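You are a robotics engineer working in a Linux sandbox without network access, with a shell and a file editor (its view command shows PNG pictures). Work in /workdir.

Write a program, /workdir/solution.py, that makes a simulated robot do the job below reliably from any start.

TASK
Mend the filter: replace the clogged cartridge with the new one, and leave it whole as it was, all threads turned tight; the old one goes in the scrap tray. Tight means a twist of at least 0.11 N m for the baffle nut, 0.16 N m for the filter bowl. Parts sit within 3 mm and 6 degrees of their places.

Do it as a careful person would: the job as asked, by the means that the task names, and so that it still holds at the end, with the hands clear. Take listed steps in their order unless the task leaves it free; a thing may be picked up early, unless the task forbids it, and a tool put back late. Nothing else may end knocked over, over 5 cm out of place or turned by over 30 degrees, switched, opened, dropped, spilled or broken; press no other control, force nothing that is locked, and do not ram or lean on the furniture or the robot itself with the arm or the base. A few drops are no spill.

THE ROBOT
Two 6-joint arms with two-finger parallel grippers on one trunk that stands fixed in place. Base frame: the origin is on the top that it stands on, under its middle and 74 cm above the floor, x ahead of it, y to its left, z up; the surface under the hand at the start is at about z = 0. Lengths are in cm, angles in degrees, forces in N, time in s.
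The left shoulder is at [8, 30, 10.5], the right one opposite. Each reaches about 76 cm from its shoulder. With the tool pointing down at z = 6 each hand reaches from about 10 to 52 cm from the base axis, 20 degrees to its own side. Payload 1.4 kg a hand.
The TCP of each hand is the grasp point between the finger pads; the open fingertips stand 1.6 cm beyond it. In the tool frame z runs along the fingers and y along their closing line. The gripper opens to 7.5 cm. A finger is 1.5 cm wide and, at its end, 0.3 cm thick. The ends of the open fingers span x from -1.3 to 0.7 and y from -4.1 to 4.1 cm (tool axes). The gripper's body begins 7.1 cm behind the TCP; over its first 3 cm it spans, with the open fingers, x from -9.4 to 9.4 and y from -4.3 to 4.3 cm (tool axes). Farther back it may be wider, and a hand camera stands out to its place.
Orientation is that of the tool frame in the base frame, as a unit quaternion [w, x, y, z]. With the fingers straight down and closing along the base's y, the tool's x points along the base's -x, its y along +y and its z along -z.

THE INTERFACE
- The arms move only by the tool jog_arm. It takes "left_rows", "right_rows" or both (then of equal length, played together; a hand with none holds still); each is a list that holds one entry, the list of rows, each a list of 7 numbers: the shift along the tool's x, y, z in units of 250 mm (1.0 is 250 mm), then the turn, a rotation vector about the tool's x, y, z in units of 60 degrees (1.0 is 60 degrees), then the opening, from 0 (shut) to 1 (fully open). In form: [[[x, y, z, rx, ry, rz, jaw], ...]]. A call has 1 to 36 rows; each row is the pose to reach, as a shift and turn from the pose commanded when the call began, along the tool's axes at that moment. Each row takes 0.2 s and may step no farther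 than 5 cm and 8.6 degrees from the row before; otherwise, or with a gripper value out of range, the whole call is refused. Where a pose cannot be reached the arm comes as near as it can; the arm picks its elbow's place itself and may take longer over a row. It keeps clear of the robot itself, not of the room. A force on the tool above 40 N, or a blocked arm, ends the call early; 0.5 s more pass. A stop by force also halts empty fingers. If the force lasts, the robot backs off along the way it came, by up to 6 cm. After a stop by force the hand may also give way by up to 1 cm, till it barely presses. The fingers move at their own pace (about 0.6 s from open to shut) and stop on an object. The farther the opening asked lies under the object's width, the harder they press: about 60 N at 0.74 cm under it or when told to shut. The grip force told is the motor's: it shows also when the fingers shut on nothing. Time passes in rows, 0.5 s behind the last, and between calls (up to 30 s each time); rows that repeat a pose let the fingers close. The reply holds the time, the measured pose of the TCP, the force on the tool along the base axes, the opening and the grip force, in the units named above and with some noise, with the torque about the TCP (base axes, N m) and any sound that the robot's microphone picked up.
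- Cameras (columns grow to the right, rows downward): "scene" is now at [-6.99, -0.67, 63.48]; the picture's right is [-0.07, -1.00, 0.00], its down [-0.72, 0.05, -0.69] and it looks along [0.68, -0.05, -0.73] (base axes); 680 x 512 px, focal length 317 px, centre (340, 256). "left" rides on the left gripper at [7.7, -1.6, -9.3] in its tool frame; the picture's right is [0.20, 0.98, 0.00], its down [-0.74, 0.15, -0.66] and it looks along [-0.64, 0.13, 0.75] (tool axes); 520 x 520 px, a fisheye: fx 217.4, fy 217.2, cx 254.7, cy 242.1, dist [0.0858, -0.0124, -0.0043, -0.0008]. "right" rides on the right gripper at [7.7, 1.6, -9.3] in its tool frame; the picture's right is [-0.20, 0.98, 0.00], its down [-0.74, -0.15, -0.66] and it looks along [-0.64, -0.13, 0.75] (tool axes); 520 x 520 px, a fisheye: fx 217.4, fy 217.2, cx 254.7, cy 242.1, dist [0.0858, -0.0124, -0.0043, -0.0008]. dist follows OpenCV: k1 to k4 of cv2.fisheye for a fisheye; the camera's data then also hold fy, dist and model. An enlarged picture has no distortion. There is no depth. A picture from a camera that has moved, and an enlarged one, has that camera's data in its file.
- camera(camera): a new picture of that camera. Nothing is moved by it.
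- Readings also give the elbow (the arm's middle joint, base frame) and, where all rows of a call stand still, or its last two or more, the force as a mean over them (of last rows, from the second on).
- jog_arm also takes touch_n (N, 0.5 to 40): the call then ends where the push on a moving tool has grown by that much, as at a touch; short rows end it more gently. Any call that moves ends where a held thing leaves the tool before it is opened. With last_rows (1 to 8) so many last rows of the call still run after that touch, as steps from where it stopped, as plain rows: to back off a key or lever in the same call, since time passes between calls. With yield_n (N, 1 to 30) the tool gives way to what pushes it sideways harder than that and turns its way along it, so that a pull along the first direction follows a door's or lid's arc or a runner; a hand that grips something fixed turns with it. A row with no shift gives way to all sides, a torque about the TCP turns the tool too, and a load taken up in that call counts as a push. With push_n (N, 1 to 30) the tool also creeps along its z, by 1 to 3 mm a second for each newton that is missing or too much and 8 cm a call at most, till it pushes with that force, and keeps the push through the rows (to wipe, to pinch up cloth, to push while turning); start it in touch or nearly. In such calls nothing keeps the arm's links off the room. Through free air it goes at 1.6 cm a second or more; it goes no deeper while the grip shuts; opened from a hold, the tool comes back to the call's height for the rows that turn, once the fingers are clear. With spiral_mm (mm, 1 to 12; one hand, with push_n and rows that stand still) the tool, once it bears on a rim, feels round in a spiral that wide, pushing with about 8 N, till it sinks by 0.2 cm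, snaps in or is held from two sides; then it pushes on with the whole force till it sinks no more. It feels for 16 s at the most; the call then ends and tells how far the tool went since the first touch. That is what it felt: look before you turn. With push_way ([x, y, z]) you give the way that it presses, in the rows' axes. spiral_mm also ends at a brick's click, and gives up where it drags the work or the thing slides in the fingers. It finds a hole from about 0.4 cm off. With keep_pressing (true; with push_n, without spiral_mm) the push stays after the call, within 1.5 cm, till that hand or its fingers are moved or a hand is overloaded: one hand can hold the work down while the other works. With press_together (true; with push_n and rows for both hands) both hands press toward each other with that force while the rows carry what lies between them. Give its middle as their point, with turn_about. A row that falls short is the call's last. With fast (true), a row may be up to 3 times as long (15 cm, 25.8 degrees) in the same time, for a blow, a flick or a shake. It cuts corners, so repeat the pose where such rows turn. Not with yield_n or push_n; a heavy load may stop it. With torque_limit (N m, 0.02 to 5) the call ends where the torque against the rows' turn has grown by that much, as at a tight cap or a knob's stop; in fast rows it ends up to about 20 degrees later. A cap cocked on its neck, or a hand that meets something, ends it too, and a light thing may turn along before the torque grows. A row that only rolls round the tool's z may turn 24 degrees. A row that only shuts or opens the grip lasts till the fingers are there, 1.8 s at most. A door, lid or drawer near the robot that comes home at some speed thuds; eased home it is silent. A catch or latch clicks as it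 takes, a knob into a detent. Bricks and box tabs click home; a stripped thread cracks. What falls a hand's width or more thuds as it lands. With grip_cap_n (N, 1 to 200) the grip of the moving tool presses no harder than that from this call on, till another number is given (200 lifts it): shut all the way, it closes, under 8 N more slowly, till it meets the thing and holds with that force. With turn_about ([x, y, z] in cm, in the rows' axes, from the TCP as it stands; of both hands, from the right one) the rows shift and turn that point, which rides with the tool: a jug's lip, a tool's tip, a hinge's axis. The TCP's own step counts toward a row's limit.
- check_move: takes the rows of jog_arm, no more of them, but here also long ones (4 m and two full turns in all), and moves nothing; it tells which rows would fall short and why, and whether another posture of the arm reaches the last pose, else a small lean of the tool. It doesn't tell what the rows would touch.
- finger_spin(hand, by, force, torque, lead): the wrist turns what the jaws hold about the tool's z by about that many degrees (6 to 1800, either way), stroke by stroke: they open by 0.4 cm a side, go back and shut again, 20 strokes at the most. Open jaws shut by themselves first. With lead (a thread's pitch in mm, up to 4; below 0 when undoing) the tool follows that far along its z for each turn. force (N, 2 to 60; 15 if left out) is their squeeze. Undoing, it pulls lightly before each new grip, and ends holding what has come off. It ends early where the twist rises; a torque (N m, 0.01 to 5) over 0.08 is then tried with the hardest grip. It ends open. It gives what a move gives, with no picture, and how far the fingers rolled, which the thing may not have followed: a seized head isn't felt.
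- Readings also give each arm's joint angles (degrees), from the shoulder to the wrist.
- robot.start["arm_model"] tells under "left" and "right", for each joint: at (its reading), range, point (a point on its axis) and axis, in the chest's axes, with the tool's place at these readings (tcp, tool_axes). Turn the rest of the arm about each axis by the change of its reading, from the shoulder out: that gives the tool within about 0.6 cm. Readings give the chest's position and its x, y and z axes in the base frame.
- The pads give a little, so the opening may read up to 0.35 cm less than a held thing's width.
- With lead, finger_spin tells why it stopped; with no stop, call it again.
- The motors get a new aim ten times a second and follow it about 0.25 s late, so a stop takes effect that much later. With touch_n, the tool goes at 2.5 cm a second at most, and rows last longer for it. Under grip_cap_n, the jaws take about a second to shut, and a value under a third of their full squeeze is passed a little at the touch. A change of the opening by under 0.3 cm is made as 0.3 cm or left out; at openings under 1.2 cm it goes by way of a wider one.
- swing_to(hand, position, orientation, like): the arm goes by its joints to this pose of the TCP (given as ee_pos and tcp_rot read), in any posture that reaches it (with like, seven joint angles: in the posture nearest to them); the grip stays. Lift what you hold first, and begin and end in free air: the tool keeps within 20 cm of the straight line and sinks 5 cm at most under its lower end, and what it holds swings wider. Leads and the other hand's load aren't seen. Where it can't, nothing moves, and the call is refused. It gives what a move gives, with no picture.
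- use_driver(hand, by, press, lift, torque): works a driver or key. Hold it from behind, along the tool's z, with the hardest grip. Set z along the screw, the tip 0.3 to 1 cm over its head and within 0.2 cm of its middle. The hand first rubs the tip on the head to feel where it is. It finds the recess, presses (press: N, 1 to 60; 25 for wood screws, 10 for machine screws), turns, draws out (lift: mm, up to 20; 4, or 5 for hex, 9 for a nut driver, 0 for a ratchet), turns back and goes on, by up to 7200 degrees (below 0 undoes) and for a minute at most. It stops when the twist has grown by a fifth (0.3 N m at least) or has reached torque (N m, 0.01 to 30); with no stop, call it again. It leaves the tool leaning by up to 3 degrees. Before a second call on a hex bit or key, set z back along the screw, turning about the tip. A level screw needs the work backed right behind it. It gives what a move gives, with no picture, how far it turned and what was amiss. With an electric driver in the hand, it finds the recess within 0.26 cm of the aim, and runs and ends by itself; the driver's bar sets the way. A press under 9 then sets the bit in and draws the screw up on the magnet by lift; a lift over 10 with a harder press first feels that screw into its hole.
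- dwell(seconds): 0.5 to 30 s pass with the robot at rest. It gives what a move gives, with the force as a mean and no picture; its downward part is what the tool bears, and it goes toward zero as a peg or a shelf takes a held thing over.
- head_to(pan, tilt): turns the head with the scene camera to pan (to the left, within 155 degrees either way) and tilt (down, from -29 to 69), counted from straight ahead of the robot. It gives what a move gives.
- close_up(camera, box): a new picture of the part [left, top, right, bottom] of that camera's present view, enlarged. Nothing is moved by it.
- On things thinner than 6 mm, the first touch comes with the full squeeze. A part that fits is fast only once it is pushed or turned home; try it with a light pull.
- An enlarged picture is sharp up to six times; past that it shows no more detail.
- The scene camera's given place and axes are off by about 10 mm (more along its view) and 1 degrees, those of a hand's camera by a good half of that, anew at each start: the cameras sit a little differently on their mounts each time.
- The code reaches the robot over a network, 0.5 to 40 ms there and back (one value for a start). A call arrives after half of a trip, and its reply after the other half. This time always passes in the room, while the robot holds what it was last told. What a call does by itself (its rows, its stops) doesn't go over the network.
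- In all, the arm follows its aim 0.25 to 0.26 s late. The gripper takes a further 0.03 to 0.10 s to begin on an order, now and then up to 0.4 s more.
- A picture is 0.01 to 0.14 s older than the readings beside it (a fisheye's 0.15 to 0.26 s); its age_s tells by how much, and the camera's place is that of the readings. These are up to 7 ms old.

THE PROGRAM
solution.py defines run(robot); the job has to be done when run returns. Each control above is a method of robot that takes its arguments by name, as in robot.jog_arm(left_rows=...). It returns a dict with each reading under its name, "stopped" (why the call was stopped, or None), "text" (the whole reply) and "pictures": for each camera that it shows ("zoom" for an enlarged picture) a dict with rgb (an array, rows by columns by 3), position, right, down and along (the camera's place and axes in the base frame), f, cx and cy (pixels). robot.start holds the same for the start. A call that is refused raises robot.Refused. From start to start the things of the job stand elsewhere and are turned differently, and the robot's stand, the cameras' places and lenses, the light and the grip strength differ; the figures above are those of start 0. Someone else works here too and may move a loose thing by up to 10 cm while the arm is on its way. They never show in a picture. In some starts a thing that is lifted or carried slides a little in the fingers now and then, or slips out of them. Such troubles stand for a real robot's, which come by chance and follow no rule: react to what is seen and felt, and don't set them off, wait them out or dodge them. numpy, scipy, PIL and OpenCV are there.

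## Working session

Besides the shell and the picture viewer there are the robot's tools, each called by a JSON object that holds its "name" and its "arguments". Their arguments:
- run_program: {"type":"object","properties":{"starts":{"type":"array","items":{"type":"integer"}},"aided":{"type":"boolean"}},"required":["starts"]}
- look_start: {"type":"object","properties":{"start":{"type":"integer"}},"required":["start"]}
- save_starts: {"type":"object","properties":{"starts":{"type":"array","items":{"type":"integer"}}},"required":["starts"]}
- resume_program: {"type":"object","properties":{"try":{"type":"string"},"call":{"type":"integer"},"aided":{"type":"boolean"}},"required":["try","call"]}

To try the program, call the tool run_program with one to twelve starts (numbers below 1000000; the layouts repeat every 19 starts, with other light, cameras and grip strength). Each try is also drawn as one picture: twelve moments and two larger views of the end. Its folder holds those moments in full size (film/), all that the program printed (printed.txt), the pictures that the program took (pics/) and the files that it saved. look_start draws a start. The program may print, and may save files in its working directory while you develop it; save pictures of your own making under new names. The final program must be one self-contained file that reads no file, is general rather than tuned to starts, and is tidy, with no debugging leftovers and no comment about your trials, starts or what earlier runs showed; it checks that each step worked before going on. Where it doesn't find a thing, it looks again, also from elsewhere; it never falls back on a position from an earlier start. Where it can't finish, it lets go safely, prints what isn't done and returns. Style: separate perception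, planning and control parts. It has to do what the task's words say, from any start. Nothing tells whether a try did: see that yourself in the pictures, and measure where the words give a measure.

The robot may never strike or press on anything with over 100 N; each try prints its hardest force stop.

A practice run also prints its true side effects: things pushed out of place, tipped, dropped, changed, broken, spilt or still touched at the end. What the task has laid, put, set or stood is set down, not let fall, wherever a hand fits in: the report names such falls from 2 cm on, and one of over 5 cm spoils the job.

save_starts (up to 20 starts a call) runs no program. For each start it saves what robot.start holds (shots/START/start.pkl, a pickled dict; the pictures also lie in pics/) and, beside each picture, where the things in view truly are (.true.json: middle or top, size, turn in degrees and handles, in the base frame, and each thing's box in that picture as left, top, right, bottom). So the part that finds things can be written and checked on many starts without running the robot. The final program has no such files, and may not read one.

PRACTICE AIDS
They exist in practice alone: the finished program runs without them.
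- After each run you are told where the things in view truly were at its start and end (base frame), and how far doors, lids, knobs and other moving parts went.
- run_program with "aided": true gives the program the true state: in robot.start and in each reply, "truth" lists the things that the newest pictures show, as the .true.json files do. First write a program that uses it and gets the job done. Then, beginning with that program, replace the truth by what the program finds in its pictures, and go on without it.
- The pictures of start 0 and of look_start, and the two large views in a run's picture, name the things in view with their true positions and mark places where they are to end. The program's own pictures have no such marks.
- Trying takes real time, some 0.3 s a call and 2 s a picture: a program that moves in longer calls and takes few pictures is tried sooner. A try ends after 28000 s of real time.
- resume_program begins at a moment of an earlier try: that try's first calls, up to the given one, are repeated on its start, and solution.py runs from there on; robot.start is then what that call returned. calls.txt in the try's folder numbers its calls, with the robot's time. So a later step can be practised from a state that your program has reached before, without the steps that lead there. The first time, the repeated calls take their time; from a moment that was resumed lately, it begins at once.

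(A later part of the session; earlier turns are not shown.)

```bash
cd /workdir; cat src/d_arm.py src/d_plan.py src/dbg.py
```

```text
# ---------------------------------------------------------------- planning

class Kinematics:
    """One arm's joints, placed in the board frame."""

    MOVING = [0, 1, 3, 4, 5, 6]
    STIFFNESS = np.array([300, 300, 300, 18, 13, 13])   # N m per radian

    def __init__(self, model, chest):
        self.home = np.radians(model["at"])[self.MOVING]
        self.low, self.high = np.radians(model["range"])[self.MOVING].T
        self.points = transform(chest, model["point"])[self.MOVING]
        self.axes = unit(np.array(model["axis"])[self.MOVING] @ chest[:3, :3].T)
        tool_axes = Rotation.from_matrix(np.array(model["tool_axes"]).T).as_matrix()
        self.tool = chest @ pose(model["tcp"], tool_axes)

    def forward(self, joints):
        """The tool's pose and the Jacobian at these joint angles (radians)."""
        link, points, axes = np.eye(4), np.empty((6, 3)), np.empty((6, 3))
        for i, (point, axis) in enumerate(zip(self.points, self.axes)):
            points[i], axes[i] = transform(link, point), link[:3, :3] @ axis
            turn = rotation(axis * (joints[i] - self.home[i]))
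            link = link @ pose(point - turn @ point, turn)
        tool = link @ self.tool
        return tool, np.vstack([np.cross(axes, tool[:3, 3] - points).T, axes.T])

    def solve(self, goal, joints):
        """The joint angles for a pose, from a guess and without regard to their ranges."""
        weights = np.array([1, 1, 1, 20, 20, 20])
        for _ in range(40):
            tool, jacobian = self.forward(joints)
            miss, jacobian = difference(goal, tool) * weights, jacobian * weights[:, None]
            if np.linalg.norm(miss) < 0.01:
                return joints
            step = jacobian.T @ np.linalg.solve(jacobian @ jacobian.T + 0.3 * np.eye(6), miss)
            joints = joints + step * min(1.0, 0.5 / np.abs(step).max())
        return None

    def heading(self, point):
        """The yaw of the way from the shoulder to a point."""
        x, y, _ = point - self.points[0]
        return np.degrees(np.arctan2(y, x))

    def margin(self, goal):
        """How far a pose keeps from the joints' limits, a stretched elbow and the arm's own stand; 1 is ample."""
        guess = self.home.copy()
        guess[0] = np.radians(self.heading(goal[:3, 3] - 22 * goal[:3, 2])) * self.axes[0, 2]
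        joints = self.solve(goal, guess)
        if joints is None:
            return -9.0
        from_stand = np.linalg.norm((transform(goal, CAMERA) - self.points[0])[:2])
        from_limits = np.degrees(min(*(joints - self.low), *(self.high - joints), joints[2] - 0.7))
        return min(from_limits / 10, (from_stand - 11) / 3)

    def strained(self, reading, joints, force):
        """The command under which the soft joints make the tool exert a force at this reading."""
        tool, jacobian = self.forward(joints)
        return reading @ inverse(tool) @ self.forward(joints + force @ jacobian[:3] / 100 / self.STIFFNESS)[0]


@dataclass(eq=False)
class Posture:
    """An arm's joints at one moment, and how the tool answers there to errors of the joints and the stand."""
    joints: np.ndarray
    moves: int
    by_joints: np.ndarray
    by_stand: np.ndarray

    @classmethod
    def of(cls, arm, joints, moves):
        tool, jacobian = arm.forward(joints)
        stand = np.block([[np.eye(3), -cross_matrix(tool[:3, 3])], [np.zeros((3, 3)), np.eye(3)]])
        return cls(joints, moves, jacobian, stand * [1.5, 1.5, 0.3, 0.005, 0.005, 0.02])

    def gap(self, other):
        return np.degrees(np.linalg.norm(self.joints - other.joints))

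    def covariance(self, other):
        """How the tool's error in this posture goes with that in another."""
        gap, age = self.gap(other), abs(self.moves - other.moves)
        spread = (2.0 ** 2 + 0.5 ** 2 * np.exp(-0.5 * (gap / 60) ** 2)
                  + 0.2 ** 2 * np.exp(-0.5 * (gap / 20) ** 2) * 0.85 ** age)
        return (spread * np.radians(1) ** 2 * self.by_joints @ other.by_joints.T
                + (1 + 0.03 * 0.995 ** age) * self.by_stand @ other.by_stand.T)


@dataclass(eq=False)
class Fix:
    """A measurement: in this posture, slopes times the tool's error gave these values."""
    posture: Posture
    slopes: np.ndarray
    values: np.ndarray
    noise: np.ndarray

    def repeats(self, other):
        return len(self.values) == len(other.values) and self.posture.gap(other.posture) < 2


class PoseError:
    """How far the tool truly lies from its reading: a Gaussian process over the postures."""

    def __init__(self):
        self.fixes = []
        self.weights = []

    def learn(self, new):
        self.fixes = [fix for fix in self.fixes if not new.repeats(fix)][-39:] + [new]
        gram = np.block([[a.slopes @ a.posture.covariance(b.posture) @ b.slopes.T + (a.noise if a is b else 0)
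                          for b in self.fixes] for a in self.fixes])
        weights = np.linalg.solve(gram, np.concatenate([fix.values for fix in self.fixes]))
        shares = np.split(weights, np.cumsum([len(fix.values) for fix in self.fixes]))
        self.weights = [share @ fix.slopes for fix, share in zip(self.fixes, shares)]

    def predict(self, posture):
        return sum((posture.covariance(fix.posture) @ weight for fix, weight in zip(self.fixes, self.weights)),
                   np.zeros(6))




STUD_TOP = 9.5
HEAD_BOXES = np.array([(3.65, 3.65, 1.9), (2.6, 2.6, 5.0), (1.4, 4.2, 4.4), (0.3, 0.3, STUD_TOP)])   # half x, half y, top
LEANS = (20, 28, 36)
HOVER = 1.0             # the gap under a part or a fingertip before it comes down


def gripper_points(side, opening):
    """Points on the fingers, their racks, the wrist and the camera, in the tool frame."""
    def solid(near, far, sections):
        return [(x, y, z) for x0, x1, y0, y1, z in np.linspace(near, far, sections)
                for x in np.linspace(x0, x1, int((x1 - x0) / 1.5) + 2)
                for y in np.linspace(y0, y1, int(abs(y1 - y0) / 1.5) + 2)]

    half = opening / 2
    rack, lens = max(half + 2.7, 7 - half), -1.6 if side == "left" else 1.6
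    points = []
    for sign in (-1, 1):
        points += solid((-0.6, 0.7, sign * half, sign * (half + 0.35), 1.6),
                        (-9.5, 0.7, sign * half, sign * (half + 2.7), -5.4), 7)
    points += solid((-9.5, 0.7, -rack, rack, -5.8), (-9.5, 0.7, -rack, rack, -7.1), 2)
    points += solid((-7.4, -1.4, -3, 3, -9), (-7.4, -1.4, -3, 3, -24), 6)
    points += solid((6, 9.4, lens - 1.6, lens + 1.6, -7.7), (6, 9.4, lens - 1.6, lens + 1.6, -11), 3)
    return np.vstack([points, np.linspace((-1, 0, -12), (7, lens, -9.3), 6)])


def opening_for(part):
    return min(part.width + 2.2, FULL_OPENING)


def nominal_hold(part, lean):
    """The part's pose in the tool frame when it is gripped upright at this lean."""
    return pose([0, 0, part.depth]) @ inverse(tool_pose(part.hold * UP, 0, lean))


def holding(hold, foot, yaw):
    """The tool pose with this yaw that stands a part, so held, upright at foot."""
    return upright(foot, yaw - yaw_of(inverse(hold))) @ inverse(hold)


class Scene:
    """Where the things are that no hand carries, and how far a shape keeps from them."""

    def __init__(self):
        self.places = {part: upright(part.seat * UP) for part in (OLD, NUT, BOWL, GUARD)}

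    def foot(self, thing):
        return self.places[thing][:3, 3].copy()

    def is_mounted(self, thing):
        return thing in self.places and is_on_axis(self.foot(thing))

    def is_scrapped(self, part):
        return np.all(np.abs(transform(inverse(self.places[TRAY]), self.foot(part))[:2]) < TRAY_HALF)

    def top(self):
        """The height of the filter as far as it is built up."""
        return max([STUD_TOP] + [self.foot(part)[2] + part.height for part in self.places if self.is_mounted(part)])

    def clearance(self, points, ignoring=None):
        """ignoring is a loose part that is about to be touched."""
        x, y, z = points.T
        gaps = [z + 0.8, 0.89 * (11.5 + 0.5 * z - x), np.maximum(34 - np.abs(y), z - 15)]
        gaps += [box_distance(np.abs(points) - box) for box in HEAD_BOXES]
        gaps += [thing.distance(transform(inverse(place), points))
                 for thing, place in self.places.items() if thing is not ignoring]
        return min(gap.min() for gap in gaps)

    def route(self, shape, start, goal):
        """Poses that take the shape from start to goal as low as it safely goes, like a taut string."""
        path = [start] + line(start, goal, 1.5)
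        heights = []
        for tool in path:
            points = transform(tool, shape)
            rise = next((rise for rise in np.arange(0, 20, 0.5) if self.clearance(points + rise * UP) > 0.9), 20)
            heights.append(tool[2, 3] + rise + 0.5 * (rise > 0))
        taut = list(heights)
        for i, j in combinations(range(len(path)), 2):
            taut[i:j + 1] = np.maximum(taut[i:j + 1], np.linspace(heights[i], heights[j], j + 1 - i))
        return [raised(tool, height - tool[2, 3]) for tool, height in zip(path, taut)] + [goal]


class Planner:
    """Chooses hands, grips and places; a merit of 1 means ample room and reach."""

    def __init__(self, scene, arms):
        self.scene, self.arms = scene, arms
        self.failures = []      # the hand, the place and the yaw of approaches that came to nothing

    def best_yaw(self, side, part, hold, foot):
        """The merit and the yaw of the best way to take or leave a part that stands at foot."""
        arm = self.arms[side]
        if is_on_axis(foot):
            tool = holding(hold, foot, arm.heading(foot))
            lift = self.scene.top() + HOVER + part.slack - foot[2]
            return min(1.0, arm.margin(tool), arm.margin(raised(tool, lift))), arm.heading(foot)
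        sight = np.linspace(CAMERA, transform(hold, part.height / 2 * UP), 8)
        shape = np.vstack([gripper_points(side, opening_for(part)), sight])
        options = []
        for swing in range(-90, 91, 15):
            yaw = arm.heading(foot) + swing
            tool = holding(hold, foot, yaw)
            points = transform(tool, shape)
            room = min(self.scene.clearance(points + rise * UP, part) for rise in (0, 2, 4, 6))
            failed = sum(hand == side and np.linalg.norm(place - foot) < 2 and abs(angle - yaw) < 20
                         for hand, place, angle in self.failures)
            options.append((min(room / 2, 1.0) - abs(swing) / 900 - 0.3 * failed, yaw, tool))
        best = (-np.inf, None)
        for room, yaw, tool in sorted(options, key=lambda option: -option[0]):
            if room > best[0]:
                merit = min(room, arm.margin(tool), arm.margin(raised(tool, part.height + 2)))
                best = max(best, (merit, yaw), key=lambda option: option[0])
        return best

    def choose(self, part, feet, favourite="left"):
        """The merit, the hand and the lean that serve the part best at all of these places."""
        best = (-np.inf, None, None)
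        for side, lean in product(sorted(self.arms, key=lambda side: side != favourite), LEANS):
            cost = (lean - LEANS[0]) / 100 + 0.2 * (side != favourite)
            if 1 - cost > best[0]:
                merit = min(self.best_yaw(side, part, nominal_hold(part, lean), foot)[0] for foot in feet)
                best = max(best, (merit - cost, side, lean), key=lambda option: option[0])
        return best

    def parking_spot(self, side, part, hold):
        """A free spot on the board that this hand reaches and that leaves the other parts within reach."""
        scene = self.scene
        spots = plane_grid((-0.5, 0), 7, 21, BOARD_TOP, 1.75).reshape(-1, 3)
        room = [(np.hypot(*spots.T[:2]) - HEAD_BOXES[0, 0] - part.radius) / (4.5 + 0.3 * part.height),
                (np.hypot(*(spots - self.arms[side].points[0]).T[:2]) - 17) / 8]
        for thing, place in scene.places.items():
            if not scene.is_mounted(thing):
                gap = thing.distance(transform(inverse(place), spots + UP)) - part.radius
                inside = thing is TRAY and np.all(np.abs(transform(inverse(place), spots)[:, :2]) < TRAY_HALF, axis=1)
                room.append(np.where(inside, 0, gap) / (3.5 + 0.35 * max(part.height, thing.height)))
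        rank = np.minimum(np.min(room, axis=0), 1) - np.linalg.norm(spots - (-2, 9, 0), axis=1) / 200
        errands = [(OLD, self.tray_spot())]
        if NEW in scene.places and not scene.is_mounted(NEW):
            errands.append((NEW, scene.foot(NEW)))

        def access():
            return np.array([self.choose(other, [foot])[0] for other, foot in errands])

        best, unhindered = (-np.inf, None), access()
        for k in np.argsort(-rank)[:90]:
            if rank[k] < best[0]:
                break
            merit = min(rank[k], self.best_yaw(side, part, hold, spots[k])[0])
            if merit > best[0]:
                scene.places[part] = pose(spots[k])
                merit = min(merit, 1.1 + (access() - unhindered).min())
                del scene.places[part]
            best = max(best, (merit, spots[k]), key=lambda option: option[0])
        return best[1]

    def tray_spot(self):
        return self.scene.foot(TRAY) + TRAY_FLOOR * UP


def seating_offsets(yaw):
    """Small level shifts to try a part at, the likeliest first; errors are greatest along the hand's yaw."""
    grid = [(0.15 * (i + j % 2 / 2), 0.13 * j, 0) for i in range(-4, 5) for j in range(-3, 4)]
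    return transform(upright((0, 0, 0), yaw), sorted(grid, key=lambda shift: np.hypot(shift[0], 1.5 * shift[1]))[:27])




import pickle, time, builtins
def print(*a, **k):
    with open("log.txt", "a") as f: builtins.print(*a, **k, file=f)
    if a and str(a[0]).startswith(("TROUBLE", "SETBACK", "NOT DONE", "DONE")): builtins.print(" ".join(map(str, a))[:110])
def debug_end(job):
    pass
LOG = []
NAMES = {"new cartridge": "cartridge"}
DBG = dict(link=None, verbose=True)
def debug(*a):
    print(*a)
def show(step):
    return "[%.2f %.2f %.2f|%.1f %.1f %.1f]" % (*step[:3], *np.degrees(step[3:]))
def show_pose(m):
    yaw = yaw_of(m)
    t = rotation(np.radians(-yaw) * UP) @ m[:3, 2]
    return "[%.2f %.2f %.2f y%.0f l%.0f s%.0f]" % (*m[:3, 3], yaw, np.degrees(np.arcsin(t[0])), np.degrees(np.arcsin(t[1])))
def true_thing(name):
    link = DBG["link"]
    tr = link.readings.get("truth") or []
    c = next((t["centre"] for t in tr if t["name"] == "filter service board"), None)
    if c is not None: link.origin = np.array([c[0], c[1], 0])
    for t in tr:
        if t["name"] == NAMES.get(name, name) and "centre" in t:
            return np.array(t["centre"]) - link.origin, t
def true_text(thing, place):
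    t = true_thing(thing.name)
    if not t: return ""
    return "ERR %s y%s t%s" % ((transform(place, [0, 0, thing.height / 2]) - t[0]).round(2), t[1]["yaw"], t[1]["tilt"])
def extras(reply):
    keep = [l for l in reply["text"].split("\n") if not l.startswith(("left_", "right_", "chest", "head pan", "left joints", "right joints", "t:", "stops so far"))]
    return " / ".join(keep).replace("the force on the tool changed by as much as was asked", "TOUCH").split("; the commanded")[0] + "".join(" !" + l for l in keep if "heard" in l)
def debug_play(h, poses, reply, options):
    f = reply.get(h.side + "_mean force", h.reading("ft_force"))
    print("  ", h.side[0], "t%.0f" % reply["t"], len(poses), show_pose(h.pose()), "lag", show(difference(h.read_pose(), poses[-1])), "F %.0f %.0f %.1f" % tuple(f), "Tz", h.reading("torque")[2], "w", h.reading("gripper_width"), "%.0f" % h.reading("finger_force"), extras(reply)[:200], "IN " + true_text(h.load, h.pose() @ h.hold) if h.load else "")
def debug_fix(h, tool, cov):
    print("  fix", h.side[0], "FAILED" if cov is None else show(difference(tool, h.pose())) + " sd %.2f" % np.sqrt(np.trace(cov[:3, :3])))
def record(name, job, view, **more):
    h = job.active
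    LOG.append(dict(name=name, rgb=view.rgb, focal=view.focal, centre=view.centre, dist=view.dist, cam=view.pose, hidden=np.packbits(view.hidden), colour=view.board_colour, truth=job.link.readings.get("truth"), origin=getattr(job.link, "origin", None), t=job.link.readings["t"], **more))
    with open("log.pkl", "ab") as f: pickle.dump(LOG.pop(), f)
def debug_fit(what, job, thing, place, score, view):
    print(" ", what.upper(), thing.name, place[:3, 3].round(2), "score %.2f" % score, true_text(thing, place))
    record(what, job, view, part=thing.name, place=place, score=score)
def debug_hold(view, part, expected, place, score):
    print("  HOLD", part.name, "%.2f" % (place - expected)[2, 3], "score %.2f" % score, "expected", true_text(part, expected))
    record("hold", DBG["job"], view, part=part.name, place=place, score=score, expected=expected)
def debug_rise(job, rise):
    t = true_thing("filter head")
    print("  RISE %.2f" % rise, t[0].round(2) if t else "")
def debug_seat(job, hand, offset, yaw, rest):
    back = upright((0, 0, 0), -yaw)
    print("  SEAT", hand.load.name, transform(back, offset)[:2].round(2), "at", transform(back, hand.foot())[:2].round(2), "above rest %.2f" % (hand.foot()[2] - rest), true_text(hand.load, hand.pose() @ hand.hold))
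def debug_begin(job):
    DBG["link"] = job.link; DBG["job"] = job; true_thing("x")
def debug_step(job, what, part):
    t = true_thing("filter head")
    print("STEP", what, part.name if part else "", "t%.0f" % job.link.readings["t"], "cpu %.0f" % time.process_time(), "head", (t[0].round(2), t[1]["yaw"], t[1]["tilt"]) if t else "")
def debug_trouble(job, trouble, word):
    print(word, trouble, "t%.0f" % job.link.readings["t"])
    if not job.hands: return
    for v in ([job.active.view()] if job.active else []) + [job.scene_view()]:
        record("trouble", job, v, part="")
    for n in ("bowl guard", "filter bowl", "baffle nut", "cartridge", "clogged cartridge", "filter head", "scrap tray"):
        t = true_thing(n)
        if t: print("  TRUE", n, t[0].round(1), t[1]["yaw"], t[1]["tilt"])
```

```bash
cd /workdir; cat src/e_hand.py
```

```text
# ----------------------------------------------------------------- control

CONTACT = 4.0           # N that a resting tool reads only when it presses on something


class Link:
    """Calls the robot and keeps its latest readings."""

    def __init__(self, robot):
        self.robot = robot
        self.readings = dict(robot.start)

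    def call(self, control, **arguments):
        reply = getattr(self.robot, control)(**arguments)
        self.readings.update(reply)
        return reply

    def picture(self, camera, box=None):
        if box is None:
            return self.call("camera", camera=camera)["pictures"][camera]
        return self.call("close_up", camera=camera, box=[int(edge) for edge in box])["pictures"]["zoom"]

    def jog(self, plans, rest=2, **options):
        """Sends each hand through its poses (as it would read them) and lets it rest so many rows."""
        rows = {f"{hand.side}_rows": [hand.rows(poses + poses[-1:] * rest)] for hand, poses in plans.items()}
        reply = self.call("jog_arm", **rows, **options)
        for hand, poses in plans.items():
            hand.moves += 1
            hand.aim = hand.read_pose() if reply["stopped"] else poses[-1]
            debug_play(hand, poses, reply, options)
        return reply


class Hand:
    """One arm, steered by where its camera says the tool truly is."""

    def __init__(self, link, side, board):
        self.link, self.side = link, side
        self.from_base = inverse(board)
        start = link.robot.start
        chest = pose(start["chest position"], np.array(start["chest axes"]).T)
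        self.arm = Kinematics(start["arm_model"][side], self.from_base @ chest)
        self.error = PoseError()
        self.moves = 0
        self.opening = FULL_OPENING
        self.mount = inverse(self.read_pose()) @ self.from_base @ View(start["pictures"][side]).told
        self.board_colour = None
        self.aim = self.read_pose()
        self.load = None        # the part in the fingers
        self.hold = None        # its pose in the tool frame

    def reading(self, name):
        return self.link.readings[f"{self.side}_{name}"]

    def joints(self):
        return np.radians(self.reading("joint angles"))[Kinematics.MOVING]

    def read_pose(self):
        w, x, y, z = self.reading("tcp_rot")
        return self.from_base @ pose(self.reading("ee_pos"), Rotation.from_quat([x, y, z, w]).as_matrix())

    def posture(self, joints=None):
        return Posture.of(self.arm, self.joints() if joints is None else joints, self.moves)

    def pose(self):
        """Where the tool truly is."""
        return nudged(self.read_pose(), self.error.predict(self.posture()))

    def foot(self):
        """Where the foot of the held part is."""
        return (self.pose() @ self.hold)[:3, 3]

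    def shape(self):
        """Points on the gripper and on the held part, also as low as that could slide."""
        points = gripper_points(self.side, max(self.reading("gripper_width"), self.opening))
        if self.load is None:
            return points
        rims = transform(self.hold, self.load.rims())
        return np.vstack([points, rims, rims - self.load.slack * UP @ self.pose()[:3, :3]])

    def view(self):
        view = View(self.link.picture(self.side), self.pose() @ self.mount)
        view.hide_fingers(self.pose(), self.reading("gripper_width"))
        view.board_colour = self.board_colour
        return view

    def look(self):
        """Takes a picture and learns from the board's edges in it where the tool truly is."""
        view = self.view()
        is_first = not self.error.fixes
        covariance = locate_camera(view, 36 if len(self.error.fixes) < 2 else 8)
        tool = view.pose @ inverse(self.mount)
        debug_fix(self, tool, covariance)
        if covariance is not None and (is_first or np.linalg.norm((tool - self.pose())[:3, 3]) < 1.2):
            lever = np.eye(6)
            lever[:3, 3:] = -cross_matrix(tool[:3, 3] - view.pose[:3, 3])
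            noise = lever @ covariance @ lever.T + np.diag([0.015] * 3 + [0.001] * 3) ** 2
            self.error.learn(Fix(self.posture(), np.eye(6), difference(tool, self.read_pose()), noise))
            if is_first:
                view.board_colour = self.board_colour = view.measure_board_colour()
        view.pose = self.pose() @ self.mount
        return view

    def correct(self, seen, truly):
        """Learns from a point that is seen beside its true place how far off the tool lies sideways."""
        tool, posture = self.pose(), self.posture()
        across = tool[:3, 1]
        slopes = np.r_[across, np.cross(seen - tool[:3, 3], across)][None]
        self.error.learn(Fix(posture, slopes, slopes @ self.error.predict(posture) + across @ (truly - seen), 0.07 ** 2))

    def check_hold(self):
        """Looks how far the held part has slid in the fingers, and allows for it."""
        slide = slide_of(self.look(), self.load, self.pose() @ self.hold)
        if slide is None or slide < 0.25:
            return 0.0
        self.hold = inverse(self.pose()) @ raised(self.pose() @ self.hold, -slide)
        return slide

    def calibrate_mount(self):
        mount = find_camera_mount(View(self.link.picture(self.side, (135, 150, 375, 290)), self.mount))
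        debug("mount", None if mount is None else (mount - self.mount)[:3, 3].round(2))
        if mount is not None:
            self.mount = mount
        return mount is not None

    def rows(self, poses):
        steps = [inverse(self.aim) @ reading for reading in poses]
        return [[*(step[:3, 3] / 25).tolist(), *(np.degrees(rotvec_of(step)) / 60).tolist(),
                 self.opening / FULL_OPENING] for step in steps]

    def move(self, *goals, stride=2.5, loaded=False, rest=2, **options):
        """Moves the tool on straight lines through true poses.

        Unless the tool is loaded, the move also makes up for what it lags behind its last aim.
        """
        if not loaded:
            self.aim = self.read_pose()
        joints = self.joints()
        last = nudged(self.aim, self.error.predict(self.posture(joints)))
        readings = []
        for goal in goals:
            for tool in line(last, goal, stride):
                for _ in range(2):
                    reading = nudged(tool, -self.error.predict(self.posture(joints)))
                    solved = self.arm.solve(reading, joints)
                    joints = joints if solved is None else solved
                readings.append(reading)
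            last = goal
        while True:
            batch, readings = readings[:32], readings[32:]
            reply = self.link.jog({self: batch}, 0 if readings else rest, **options)
            if self.load and self.reading("gripper_width") < self.load.width - 0.6:
                part, self.load = self.load, None
                raise Setback(f"the {part.name} slipped out of the fingers")
            if reply["stopped"] or not readings:
                return reply

    def settle(self, goal, within=0.07):
        """Corrects the tool's pose a few times; returns how far from the goal it stays."""
        for tries_left in range(4, -1, -1):
            miss = difference(goal, self.pose())
            distance = np.linalg.norm(miss[:3])
            if not tries_left or distance < within and np.degrees(np.linalg.norm(miss[3:])) < 1:
                return distance
            self.move(goal)

    def push(self, way):
        """How hard the resting tool presses in a direction."""
        return -self.from_base[:3, :3] @ self.reading("mean force") @ way

    def creep(self, goal):
        """Goes towards the goal in small steps; true if the tool met something and stopped there."""
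        way = unit((goal - self.pose())[:3, 3])
        self.aim = self.read_pose()
        for tool in line(self.pose(), goal, 0.15):
            self.move(tool, stride=0.06, loaded=True)
            if self.push(way) > CONTACT:
                return True
        return False

    def approach(self, goal):
        """Goes to the goal at a slow pace; true if the tool met something and stopped there.

        The joints' friction can pass for a touch, so each stop is tested at rest.
        """
        for touch in (6, 8, 10, 13, 16):
            if not self.move(goal, stride=0.5, touch_n=touch)["stopped"]:
                return False
            if self.creep(line(self.pose(), goal, 0.15)[:3][-1]):
                break
        return True

    def set_jaws(self, opening, force=200):
        self.opening = opening
        self.link.jog({self: [self.aim]}, rest=0, grip_cap_n=force)
        return self.reading("gripper_width")

    def grasp(self, part, place):
        """Shuts the fingers, which centre it between them, on a part that stands at this place."""
        width = self.set_jaws(0, part.squeeze)
        if not -0.4 < width - part.width < 0.85:
            raise Setback(f"the fingers missed the {part.name}")
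        hold = inverse(self.pose()) @ place
        self.load, self.hold = part, pose((0, -transform(hold, part.hold * UP)[1], 0)) @ hold

    def release(self, opening):
        self.load = None
        self.set_jaws(opening)

    def pressing(self, reading, force):
        """The command that presses down with a force near this reading, allowing for what has given way."""
        given = np.clip(self.read_pose()[2, 3] - reading[2, 3], -1.5, 1.0)
        return self.arm.strained(raised(reading, given), self.joints(), -force * UP)
```

```bash
cd /workdir; cat src/f_job.py
```

```text
@dataclass(frozen=True)
class Thread:
    pitch: float
    turns: float
    torque: float       # N m to tighten it with, well above the least that counts as tight

    def lead(self, degrees):
        return self.pitch * degrees / 360


THREADS = {BOWL: Thread(0.2, 3, 0.28), NUT: Thread(0.1, 6, 0.2)}
STROKE = 120
NIPPLE = (13.5, 0.3, 1.6)       # the height, and the least and greatest width, of the bowl's drain nipple
TRIES = 4


def rest_height(part):
    """The height of a part's foot when it is laid on the filter and not yet screwed down."""
    thread = THREADS.get(part)
    return part.seat + (thread.pitch * thread.turns if thread else 0.0)


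class Job:
    """The steps of the job, each with its check."""

    def __init__(self, robot):
        self.link = Link(robot)
        self.scene = Scene()
        self.hands = {}
        self.active = None
        self.is_latched = True

    # ---- getting about

    def prepare(self):
        view = View(self.link.robot.start["pictures"]["scene"])
        pan, tilt = self.link.readings["head pan, tilt"]
        for turn in (10, -10, 0, None):
            self.board = find_board(view)
            if self.board is not None:
                break
            if turn is None:
                raise Trouble("the service board is not to be seen")
            self.link.call("head_to", pan=pan + turn, tilt=tilt + 5)
            view = View(self.link.picture("scene"))
        self.scene_error = inverse(view.told) @ self.board @ view.pose
        self.hands = {side: Hand(self.link, side, self.board) for side in ("left", "right")}
        self.planner = Planner(self.scene, {side: hand.arm for side, hand in self.hands.items()})
        for hand in reversed(self.hands.values()):
            self.calibrate(hand)
        view.board_colour = view.measure_board_colour()
        for thing in (TRAY, NEW):
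            self.find(thing, view)

    def calibrate(self, hand):
        """Finds the camera's place on the hand, then the hand's place over the board."""
        sign = 1 if hand.side == "left" else -1
        hand.move(tool_pose(hand.pose()[:3, 3] + (-3, 0, 8), 0, 25))
        for yaw, lean in ((0, 60), (25, 60), (-25, 45), (0, 25), (-25, 25)):
            hand.move(tool_pose(transform(hand.from_base, (37, sign * 30, 30)), sign * yaw, lean))
            if hand.calibrate_mount():
                break
        self.use(hand)
        for x, y, yaw in ((-13, 15, 0), (-10, 10, -20), (-13, 8, 0), (-8, 15, -30)):
            hand.move(tool_pose((x, sign * y, 18), sign * yaw, 18))
            hand.look()
            if hand.error.fixes:
                return
        raise Trouble(f"the {hand.side} camera does not see the board")

    def use(self, hand):
        """Sends the hand that worked last out of the way, unless it is this one."""
        if self.active not in (hand, None):
            idle = self.active
            sign = 1 if idle.side == "left" else -1
            self.travel(idle, tool_pose(transform(idle.from_base, (30, sign * 37, 23)), 0, 28))
        self.active = hand

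    def travel(self, hand, goal):
        for _ in range(2):
            if not hand.move(*self.scene.route(hand.shape(), hand.pose(), goal))["stopped"]:
                return
            hand.move(raised(hand.pose(), 2))
        raise Setback(f"the {hand.side} hand met something on its way")

    # ---- finding things

    def scene_view(self):
        view = View(self.link.picture("scene"))
        view.pose = expected = inverse(self.board) @ view.told @ self.scene_error
        if locate_camera(view, 8) is None:
            view.pose = expected
        view.board_colour = view.measure_board_colour()
        return view

    def lookouts(self):
        """Views of the board from one place after another."""
        self.use(None)
        yield self.scene_view()
        for (side, sign), x in product((("left", 1), ("right", -1)), (0, -10)):
            hand = self.hands[side]
            self.use(hand)
            spot = np.array([x, sign * 13, 19])
            self.travel(hand, tool_pose(spot, hand.arm.heading(spot), 28))
            yield hand.look()

    def search(self, thing, view):
        """Looks for a thing all over a view and notes where it is."""
        step = 1.0 if thing is TRAY else 0.5
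        spots = plane_grid((0, 0), 13, 28, BOARD_TOP, step).reshape(-1, 3)
        spots = spots[np.abs(spots[:, :2]).max(axis=1) > 2.5 + min(thing.radius, 3)]
        spots[np.any(np.abs(spots[:, :2]) > BOARD_HALF, axis=1), 2] = 0
        if thing is not TRAY:
            spots = np.vstack([spots, np.arange(thing.seat, self.scene.top() + 0.2, 0.2)[:, None] * UP])
        stances = [upright((0, 0, 0), yaw) for yaw in (range(0, 180, 15) if thing is TRAY else [0])]
        place, score = search_part(view, thing, stances, spots)
        debug_fit("search", self, thing, place, score, view)
        if score > thing.score:
            self.scene.places[thing] = place
        return score > thing.score

    def find(self, thing, view):
        if not any(self.search(thing, view) for view in chain([view], self.lookouts())):
            raise Trouble(f"the {thing.name} is not to be found")

    def confirm(self, thing, hand, view=None):
        """Checks that a thing is where it is expected, and takes note of any small offset."""
        view, expected = view or hand.look(), self.scene.places[thing]
        place, score = fit_part(view, thing, expected, level_spans(thing, expected, 1.0))
        debug_fit("confirm", self, thing, place, score, view)
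        if score < thing.score:
            return False
        if self.scene.is_mounted(thing):
            hand.correct(*(transform(matrix, thing.hold * UP) for matrix in (place, expected)))
        else:
            self.scene.places[thing] = place
        return True

    # ---- taking and leaving parts

    def hover_pose(self, part, tool):
        """The tool pose raised so that the open fingers clear the part, or the whole filter."""
        top = self.scene.top() if self.scene.is_mounted(part) else self.scene.foot(part)[2] + part.height
        return raised(tool, top + HOVER + 1.7 - tool[2, 3])

    def reach_for(self, part, destination):
        """Brings the open fingers of a fitting hand round the part; returns that hand and the hold."""
        for _ in range(5):
            foot = self.scene.foot(part)
            merit, side, lean = self.planner.choose(part, [foot] if destination is None else [foot, destination])
            if merit < -0.3:
                raise Trouble(f"no hand can get at the {part.name}")
            hand, hold = self.hands[side], nominal_hold(part, lean)
            yaw = self.planner.best_yaw(side, part, hold, foot)[1]
            debug("PLAN", part.name, side, "lean", lean, "yaw %.0f merit %.2f" % (yaw, merit))
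            self.use(hand)
            hand.opening = opening_for(part)
            self.travel(hand, self.hover_pose(part, holding(hold, foot, yaw)))
            view = hand.look()
            if self.confirm(part, hand, view):
                tool = holding(hold, self.scene.foot(part), yaw)
                hand.settle(self.hover_pose(part, tool), 0.15)
                if not hand.approach(tool):
                    if self.scene.is_mounted(part):
                        self.confirm(part, hand)
                    if hand.settle(tool) < 0.35:
                        return hand, hold
                hand.move(self.hover_pose(part, tool), stride=1.2)
            else:
                self.locate(part, view)
            self.planner.failures.append((side, foot, yaw))
        raise Trouble(f"the fingers do not get round the {part.name}")

    def locate(self, part, view):
        """Finds a part that is not where it should be."""
        self.scene.places.pop(part, None)
        self.find(part, view)

    def lift(self, hand):
        """Takes the held part up from where it stands, and clear of the filter if it is on it."""
        self.scene.places.pop(hand.load, None)
        height = self.scene.top() - hand.foot()[2] if is_on_axis(hand.foot()) else 0
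        hand.move(raised(hand.pose(), max(height, 0) + HOVER), stride=0.8)

    def withdraw(self, hand, part):
        hand.release(opening_for(part))
        hand.move(max(hand.pose(), self.hover_pose(part, hand.pose()), key=lambda tool: tool[2, 3]), stride=1.2)

    def set_down(self, hand):
        """Stands the held part on a free spot of the board, or the clogged cartridge in the tray."""
        part = hand.load
        foot = self.planner.tray_spot() if part is OLD else self.planner.parking_spot(hand.side, part, hand.hold)
        yaw = self.planner.best_yaw(hand.side, part, hand.hold, foot)[1]
        self.travel(hand, holding(hand.hold, foot + (HOVER + part.slack) * UP, yaw))
        hand.check_hold()
        if part is OLD:
            view = hand.look()
            view.hide(transform(hand.pose() @ hand.hold, part.rims()))
            if not self.confirm(TRAY, hand, view):
                self.find(TRAY, view)
                self.use(hand)
                yaw = self.planner.best_yaw(hand.side, part, hand.hold, self.planner.tray_spot())[1]
                self.travel(hand, holding(hand.hold, self.planner.tray_spot() + (HOVER + part.slack) * UP, yaw))
            foot = self.planner.tray_spot()
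        hand.settle(holding(hand.hold, (*foot[:2], hand.foot()[2]), yaw), 0.2)
        if not hand.approach(holding(hand.hold, foot + 0.3 * UP, yaw)):
            hand.creep(holding(hand.hold, foot - 0.8 * UP, yaw))
        debug("set down at %.2f" % (hand.foot()[2] - foot[2]))
        self.scene.places[part] = upright((*hand.foot()[:2], foot[2]), yaw_of(hand.pose() @ hand.hold))
        self.withdraw(hand, part)
        self.confirm(part, hand)

    def comes_off(self, hand):
        """Lifts the held part a little and looks whether the filter's head stays down."""
        before, start = hand.look(), hand.pose()
        hand.move(raised(start, 1.0), stride=0.25)
        if hand.pose()[2, 3] < start[2, 3] + 0.85:
            hand.move(raised(start, 1.0), stride=0.25)
        rise = head_rise(before, hand.look())
        debug_rise(self, rise)
        if rise > 0.25:
            hand.move(start, stride=0.15)
        return rise <= 0.25

    def take_off(self, part):
        """Takes the outermost part off the filter and parks it, or leaves it in the tray."""
        if not self.scene.is_mounted(part) and (part is not OLD or self.scene.is_scrapped(part)):
            return
        if self.is_latched:
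            self.unlatch_guard()
        hand, hold = self.reach_for(part, self.planner.tray_spot() if part is OLD else None)
        if part in THREADS:
            self.unscrew(hand, part, hold)
        else:
            hand.grasp(part, self.scene.places[part])
            if self.scene.is_mounted(part) and not self.comes_off(hand):
                self.is_latched = part is GUARD
                raise Setback(f"the {part.name} does not come off")
        self.lift(hand)
        self.set_down(hand)

    def put_on(self, part):
        """Fetches a part, sets it on the filter and makes it fast."""
        hand, hold = self.reach_for(part, rest_height(part) * UP)
        hand.grasp(part, self.scene.places[part])
        if not self.scene.is_mounted(part) or self.scene.foot(part)[2] > rest_height(part) + 0.3:
            self.lift(hand)
            yaw = hand.arm.heading(np.zeros(3))
            if part is GUARD:
                yaw = np.clip(yaw_of(inverse(hand.hold)), yaw - STROKE / 2, yaw + STROKE / 2)
            self.travel(hand, holding(hand.hold, (self.scene.top() + HOVER + part.slack) * UP, yaw))
            if hand.check_hold() > part.slack / 2:
                raise Setback(f"the {part.name} has slid to the fingertips")
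            hand.move(holding(hand.hold, (self.scene.top() + HOVER) * UP, yaw), stride=1.0)
            hand.check_hold()
            self.seat(hand, yaw)
        if part in THREADS:
            self.screw_on(hand, hold)
        elif part is GUARD:
            self.click_on(hand)
        self.scene.places[part] = upright(part.seat * UP)
        self.withdraw(hand, part)
        self.confirm(part, hand)

    def touch_down(self, hand, offset, yaw):
        """Lowers the held part over the filter till it bears; returns how far above its place it then is."""
        rest = offset + rest_height(hand.load) * UP
        hand.settle(holding(hand.hold, offset + hand.foot()[2] * UP, yaw), 0.05)
        if hand.foot()[2] < rest[2] + 1.3 or not hand.approach(holding(hand.hold, rest + 1.1 * UP, yaw)):
            hand.creep(holding(hand.hold, rest - 0.8 * UP, yaw))
        debug_seat(self, hand, offset, yaw, rest[2])
        return hand.foot()[2] - rest[2]

    def seat(self, hand, yaw):
        """Lowers the held part into its place, trying a little aside where it catches."""
        part, low_enough = hand.load, 0.45
        if part is NUT:     # it sinks so little that the stud's top is felt first, for comparison
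            low_enough = self.touch_down(hand, 0.5 * hand.pose()[:3, 1] * (1, 1, 0), yaw) - 0.3
            hand.move(raised(hand.pose(), 0.5), stride=0.3)
        for offset in seating_offsets(yaw):
            height = self.touch_down(hand, offset, yaw)
            if height < low_enough:
                self.scene.places[part] = upright(rest_height(part) * UP)
                return
            if height < 1.5:
                low_enough = max(low_enough, height - 0.4)
            hand.move(raised(hand.pose(), 0.5), stride=0.3)
        raise Setback(f"the {part.name} does not go on")

    # ---- threads

    def turn(self, hand, hold, yaw, foot, **options):
        """Turns the tool about the filter's axis to a yaw, while the part's foot goes to a height."""
        start = np.array([yaw_of(hand.pose()), (hand.pose() @ hold)[2, 3]])
        steps = np.linspace(start, (yaw, foot), int(abs(yaw - start[0]) / 7) + 2)[1:]
        return hand.move(*[holding(hold, z * UP, angle) for angle, z in steps], **options)

    def regrip(self, hand, part, hold, yaw, look):
        hand.release(part.width + 1.2)
        self.turn(hand, hold, yaw, self.scene.foot(part)[2])
        if look:
            self.confirm(part, hand)
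            hand.settle(holding(hold, self.scene.foot(part), yaw))
        hand.grasp(part, self.scene.places[part])

    def threaded(self, part, degrees):
        """The height of the part's foot after it is undone by so many more degrees."""
        return np.clip(self.scene.foot(part)[2] + THREADS[part].lead(degrees), part.seat, rest_height(part))

    def unscrew(self, hand, part, hold):
        """Turns the part off its thread stroke by stroke and ends holding it."""
        thread, middle = THREADS[part], hand.arm.heading(np.zeros(3))
        due = (rest_height(part) - self.scene.foot(part)[2]) / thread.lead(1) + 120
        for stroke in range(int(6 * thread.turns) + 6):
            self.regrip(hand, part, hold, middle - STROKE / 2, look=stroke % 6 < 2)
            is_last = due <= STROKE / 2
            sweep = STROKE / 2 if is_last else STROKE
            foot = self.threaded(part, sweep)
            self.turn(hand, hold, middle - STROKE / 2 + sweep, foot)
            self.scene.places[part] = upright(foot * UP)
            due -= sweep
            if stroke % 6 == 0:
                hand.look()
            if is_last:
                if self.comes_off(hand):
                    return
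                due = 300
        raise Trouble(f"the {part.name} does not come off its thread")

    def screw_on(self, hand, hold):
        """Turns the held part down its thread till it is tight."""
        part, middle = hand.load, hand.arm.heading(np.zeros(3))
        thread, drag = THREADS[part], []
        for stroke in range(int(3 * thread.turns) + 6):
            if stroke:
                self.regrip(hand, part, hold, middle + STROKE / 2, look=stroke % 6 == 1)
            start, grip = yaw_of(hand.pose()), hold if stroke else hand.hold
            reply = self.turn(hand, grip, middle - STROKE / 2, self.threaded(part, -STROKE) - 0.05,
                              torque_limit=thread.torque / 2)
            twist = hand.reading("torque")[2]
            if drag and (reply["stopped"] or twist - np.median(drag) > thread.torque / 2):
                if self.tighten(hand, grip, middle - STROKE / 2 - 10, np.median(drag) + thread.torque):
                    debug("TIGHT", part.name, "stroke", stroke, "+%.0f" % (start - yaw_of(hand.pose())), "Tz", hand.reading("torque")[2], "drag %.2f" % np.median(drag))
                    return
            else:
                drag.append(twist)
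            self.scene.places[part] = upright(self.threaded(part, yaw_of(hand.pose()) - start) * UP)
            if stroke == 0:
                hand.look()
        raise Trouble(f"the {part.name} does not get tight")

    @staticmethod
    def tighten(hand, hold, last_yaw, twist):
        """Turns on in small steps till the wrist feels this twist; false if the stroke ends first."""
        foot, yaw = (hand.pose() @ hold)[2, 3], yaw_of(hand.pose())
        while yaw > last_yaw:
            yaw -= 3 if hand.reading("torque")[2] < twist / 2 else 1
            hand.move(holding(hold, foot * UP, yaw), loaded=True)
            if hand.reading("torque")[2] > twist:
                return True
        return False

    # ---- the guard's catch

    def close_in(self, hand, grip, standoff):
        """Brings a hand from the side to a grip on the filter; false if it meets something first."""
        self.travel(hand, raised(grip @ pose((0, 0, -standoff - 3)), 4))
        self.confirm(GUARD, hand)
        hand.move(raised(grip @ pose((0, 0, -standoff)), 1))
        self.confirm(GUARD, hand)
        if hand.approach(grip):
            return False
        self.confirm(GUARD, hand)
        return hand.settle(grip, 0.1) < 0.4

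    def back_out(self, hand, opening):
        hand.release(opening)
        hand.move(raised(hand.pose() @ pose((0, 0, -5)), 1), raised(hand.pose() @ pose((0, 0, -7)), 4))

    def unlatch_guard(self):
        """One hand holds the filter down by its nipple while the other pulls the guard out of its catch."""
        puller, holder = self.hands["left"], self.hands["right"]
        self.use(holder)
        holder.opening, puller.opening = 3.0, FULL_OPENING
        if (self.close_in(holder, tool_pose(NIPPLE[0] * UP, 110, 72) @ pose((0, 0, -0.3)), 3)
                and NIPPLE[1] < holder.set_jaws(0, 25) < NIPPLE[2]):
            if self.close_in(puller, tool_pose((GUARD.seat + 4.5) * UP, -70, 58), 5):
                puller.set_jaws(0)
                self.is_latched = not self.pull_apart(puller, holder)
            self.back_out(puller, FULL_OPENING)
        self.back_out(holder, 3.0)
        if self.is_latched:
            self.active = puller
            self.use(holder)
            raise Setback("the bowl guard does not come out of its catch")

    def pull_apart(self, puller, holder):
        """Pulls harder and harder, then eases off; true if the catch was heard to give."""
        grips = {hand: hand.read_pose() for hand in (puller, holder)}
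        for pull in np.arange(4, 45, 2):
            reply = self.link.jog({puller: [puller.pressing(grips[puller], -pull)],
                                   holder: [holder.pressing(grips[holder], min(pull + 1, 33))]})
            if "heard: pop" in reply["text"] or reply["stopped"]:
                break
        debug("PULL", pull, "heard: pop" in reply["text"])
        self.link.jog({hand: [nudged(hand.aim, difference(grip, hand.aim) * k / 10) for k in range(1, 11)]
                       for hand, grip in grips.items()})
        return "heard: pop" in reply["text"]

    def click_on(self, hand):
        """Presses the guard down, harder and harder, till its catch is heard."""
        hand.set_jaws(0)
        start = hand.aim = hand.read_pose()
        for push in np.arange(3, 50, 2):
            reply = self.link.jog({hand: [hand.pressing(start, push)]})
            if "heard: snap" in reply["text"] or reply["stopped"]:
                break
        debug("CLICK", push, "heard: snap" in reply["text"])
        self.link.jog({hand: line(hand.aim, start, 0.2)})
        if "heard: snap" not in reply["text"]:
            raise Setback("the bowl guard does not click on")

    # ---- setbacks

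    def recover(self, part):
        """Frees the hand after a setback and finds out where the part is now."""
        hand = self.active
        if hand is None or self.is_latched and hand.load is None:
            return
        if hand.load and part not in self.scene.places:
            self.lift(hand)
            self.set_down(hand)
        elif part in self.scene.places:
            self.withdraw(hand, part)
        else:
            debug_trouble(self, "lost " + part.name, "SETBACK")
            hand.release(opening_for(part))
            hand.move(raised(hand.pose(), max(part.height, 3)), stride=1.2)
            self.locate(part, hand.look())

    def persist(self, step, part):
        """Does a step, and after a setback does it again."""
        for tries_left in reversed(range(TRIES)):
            try:
                debug_step(self, step.__name__, part)
                return step(part)
            except Setback as setback:
                debug_trouble(self, setback, "SETBACK")
                if not tries_left:
                    raise
                self.recover(part)


def run(robot):
    job = Job(robot)
    debug_begin(job)
    try:
        job.prepare()
        for part in (GUARD, BOWL, NUT, OLD):
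            job.persist(job.take_off, part)
        for part in (NEW, NUT, BOWL, GUARD):
            job.persist(job.put_on, part)
        job.use(None)
        debug_step(job, "end", None)
    except Trouble as trouble:
        debug_trouble(job, trouble, "TROUBLE")
```

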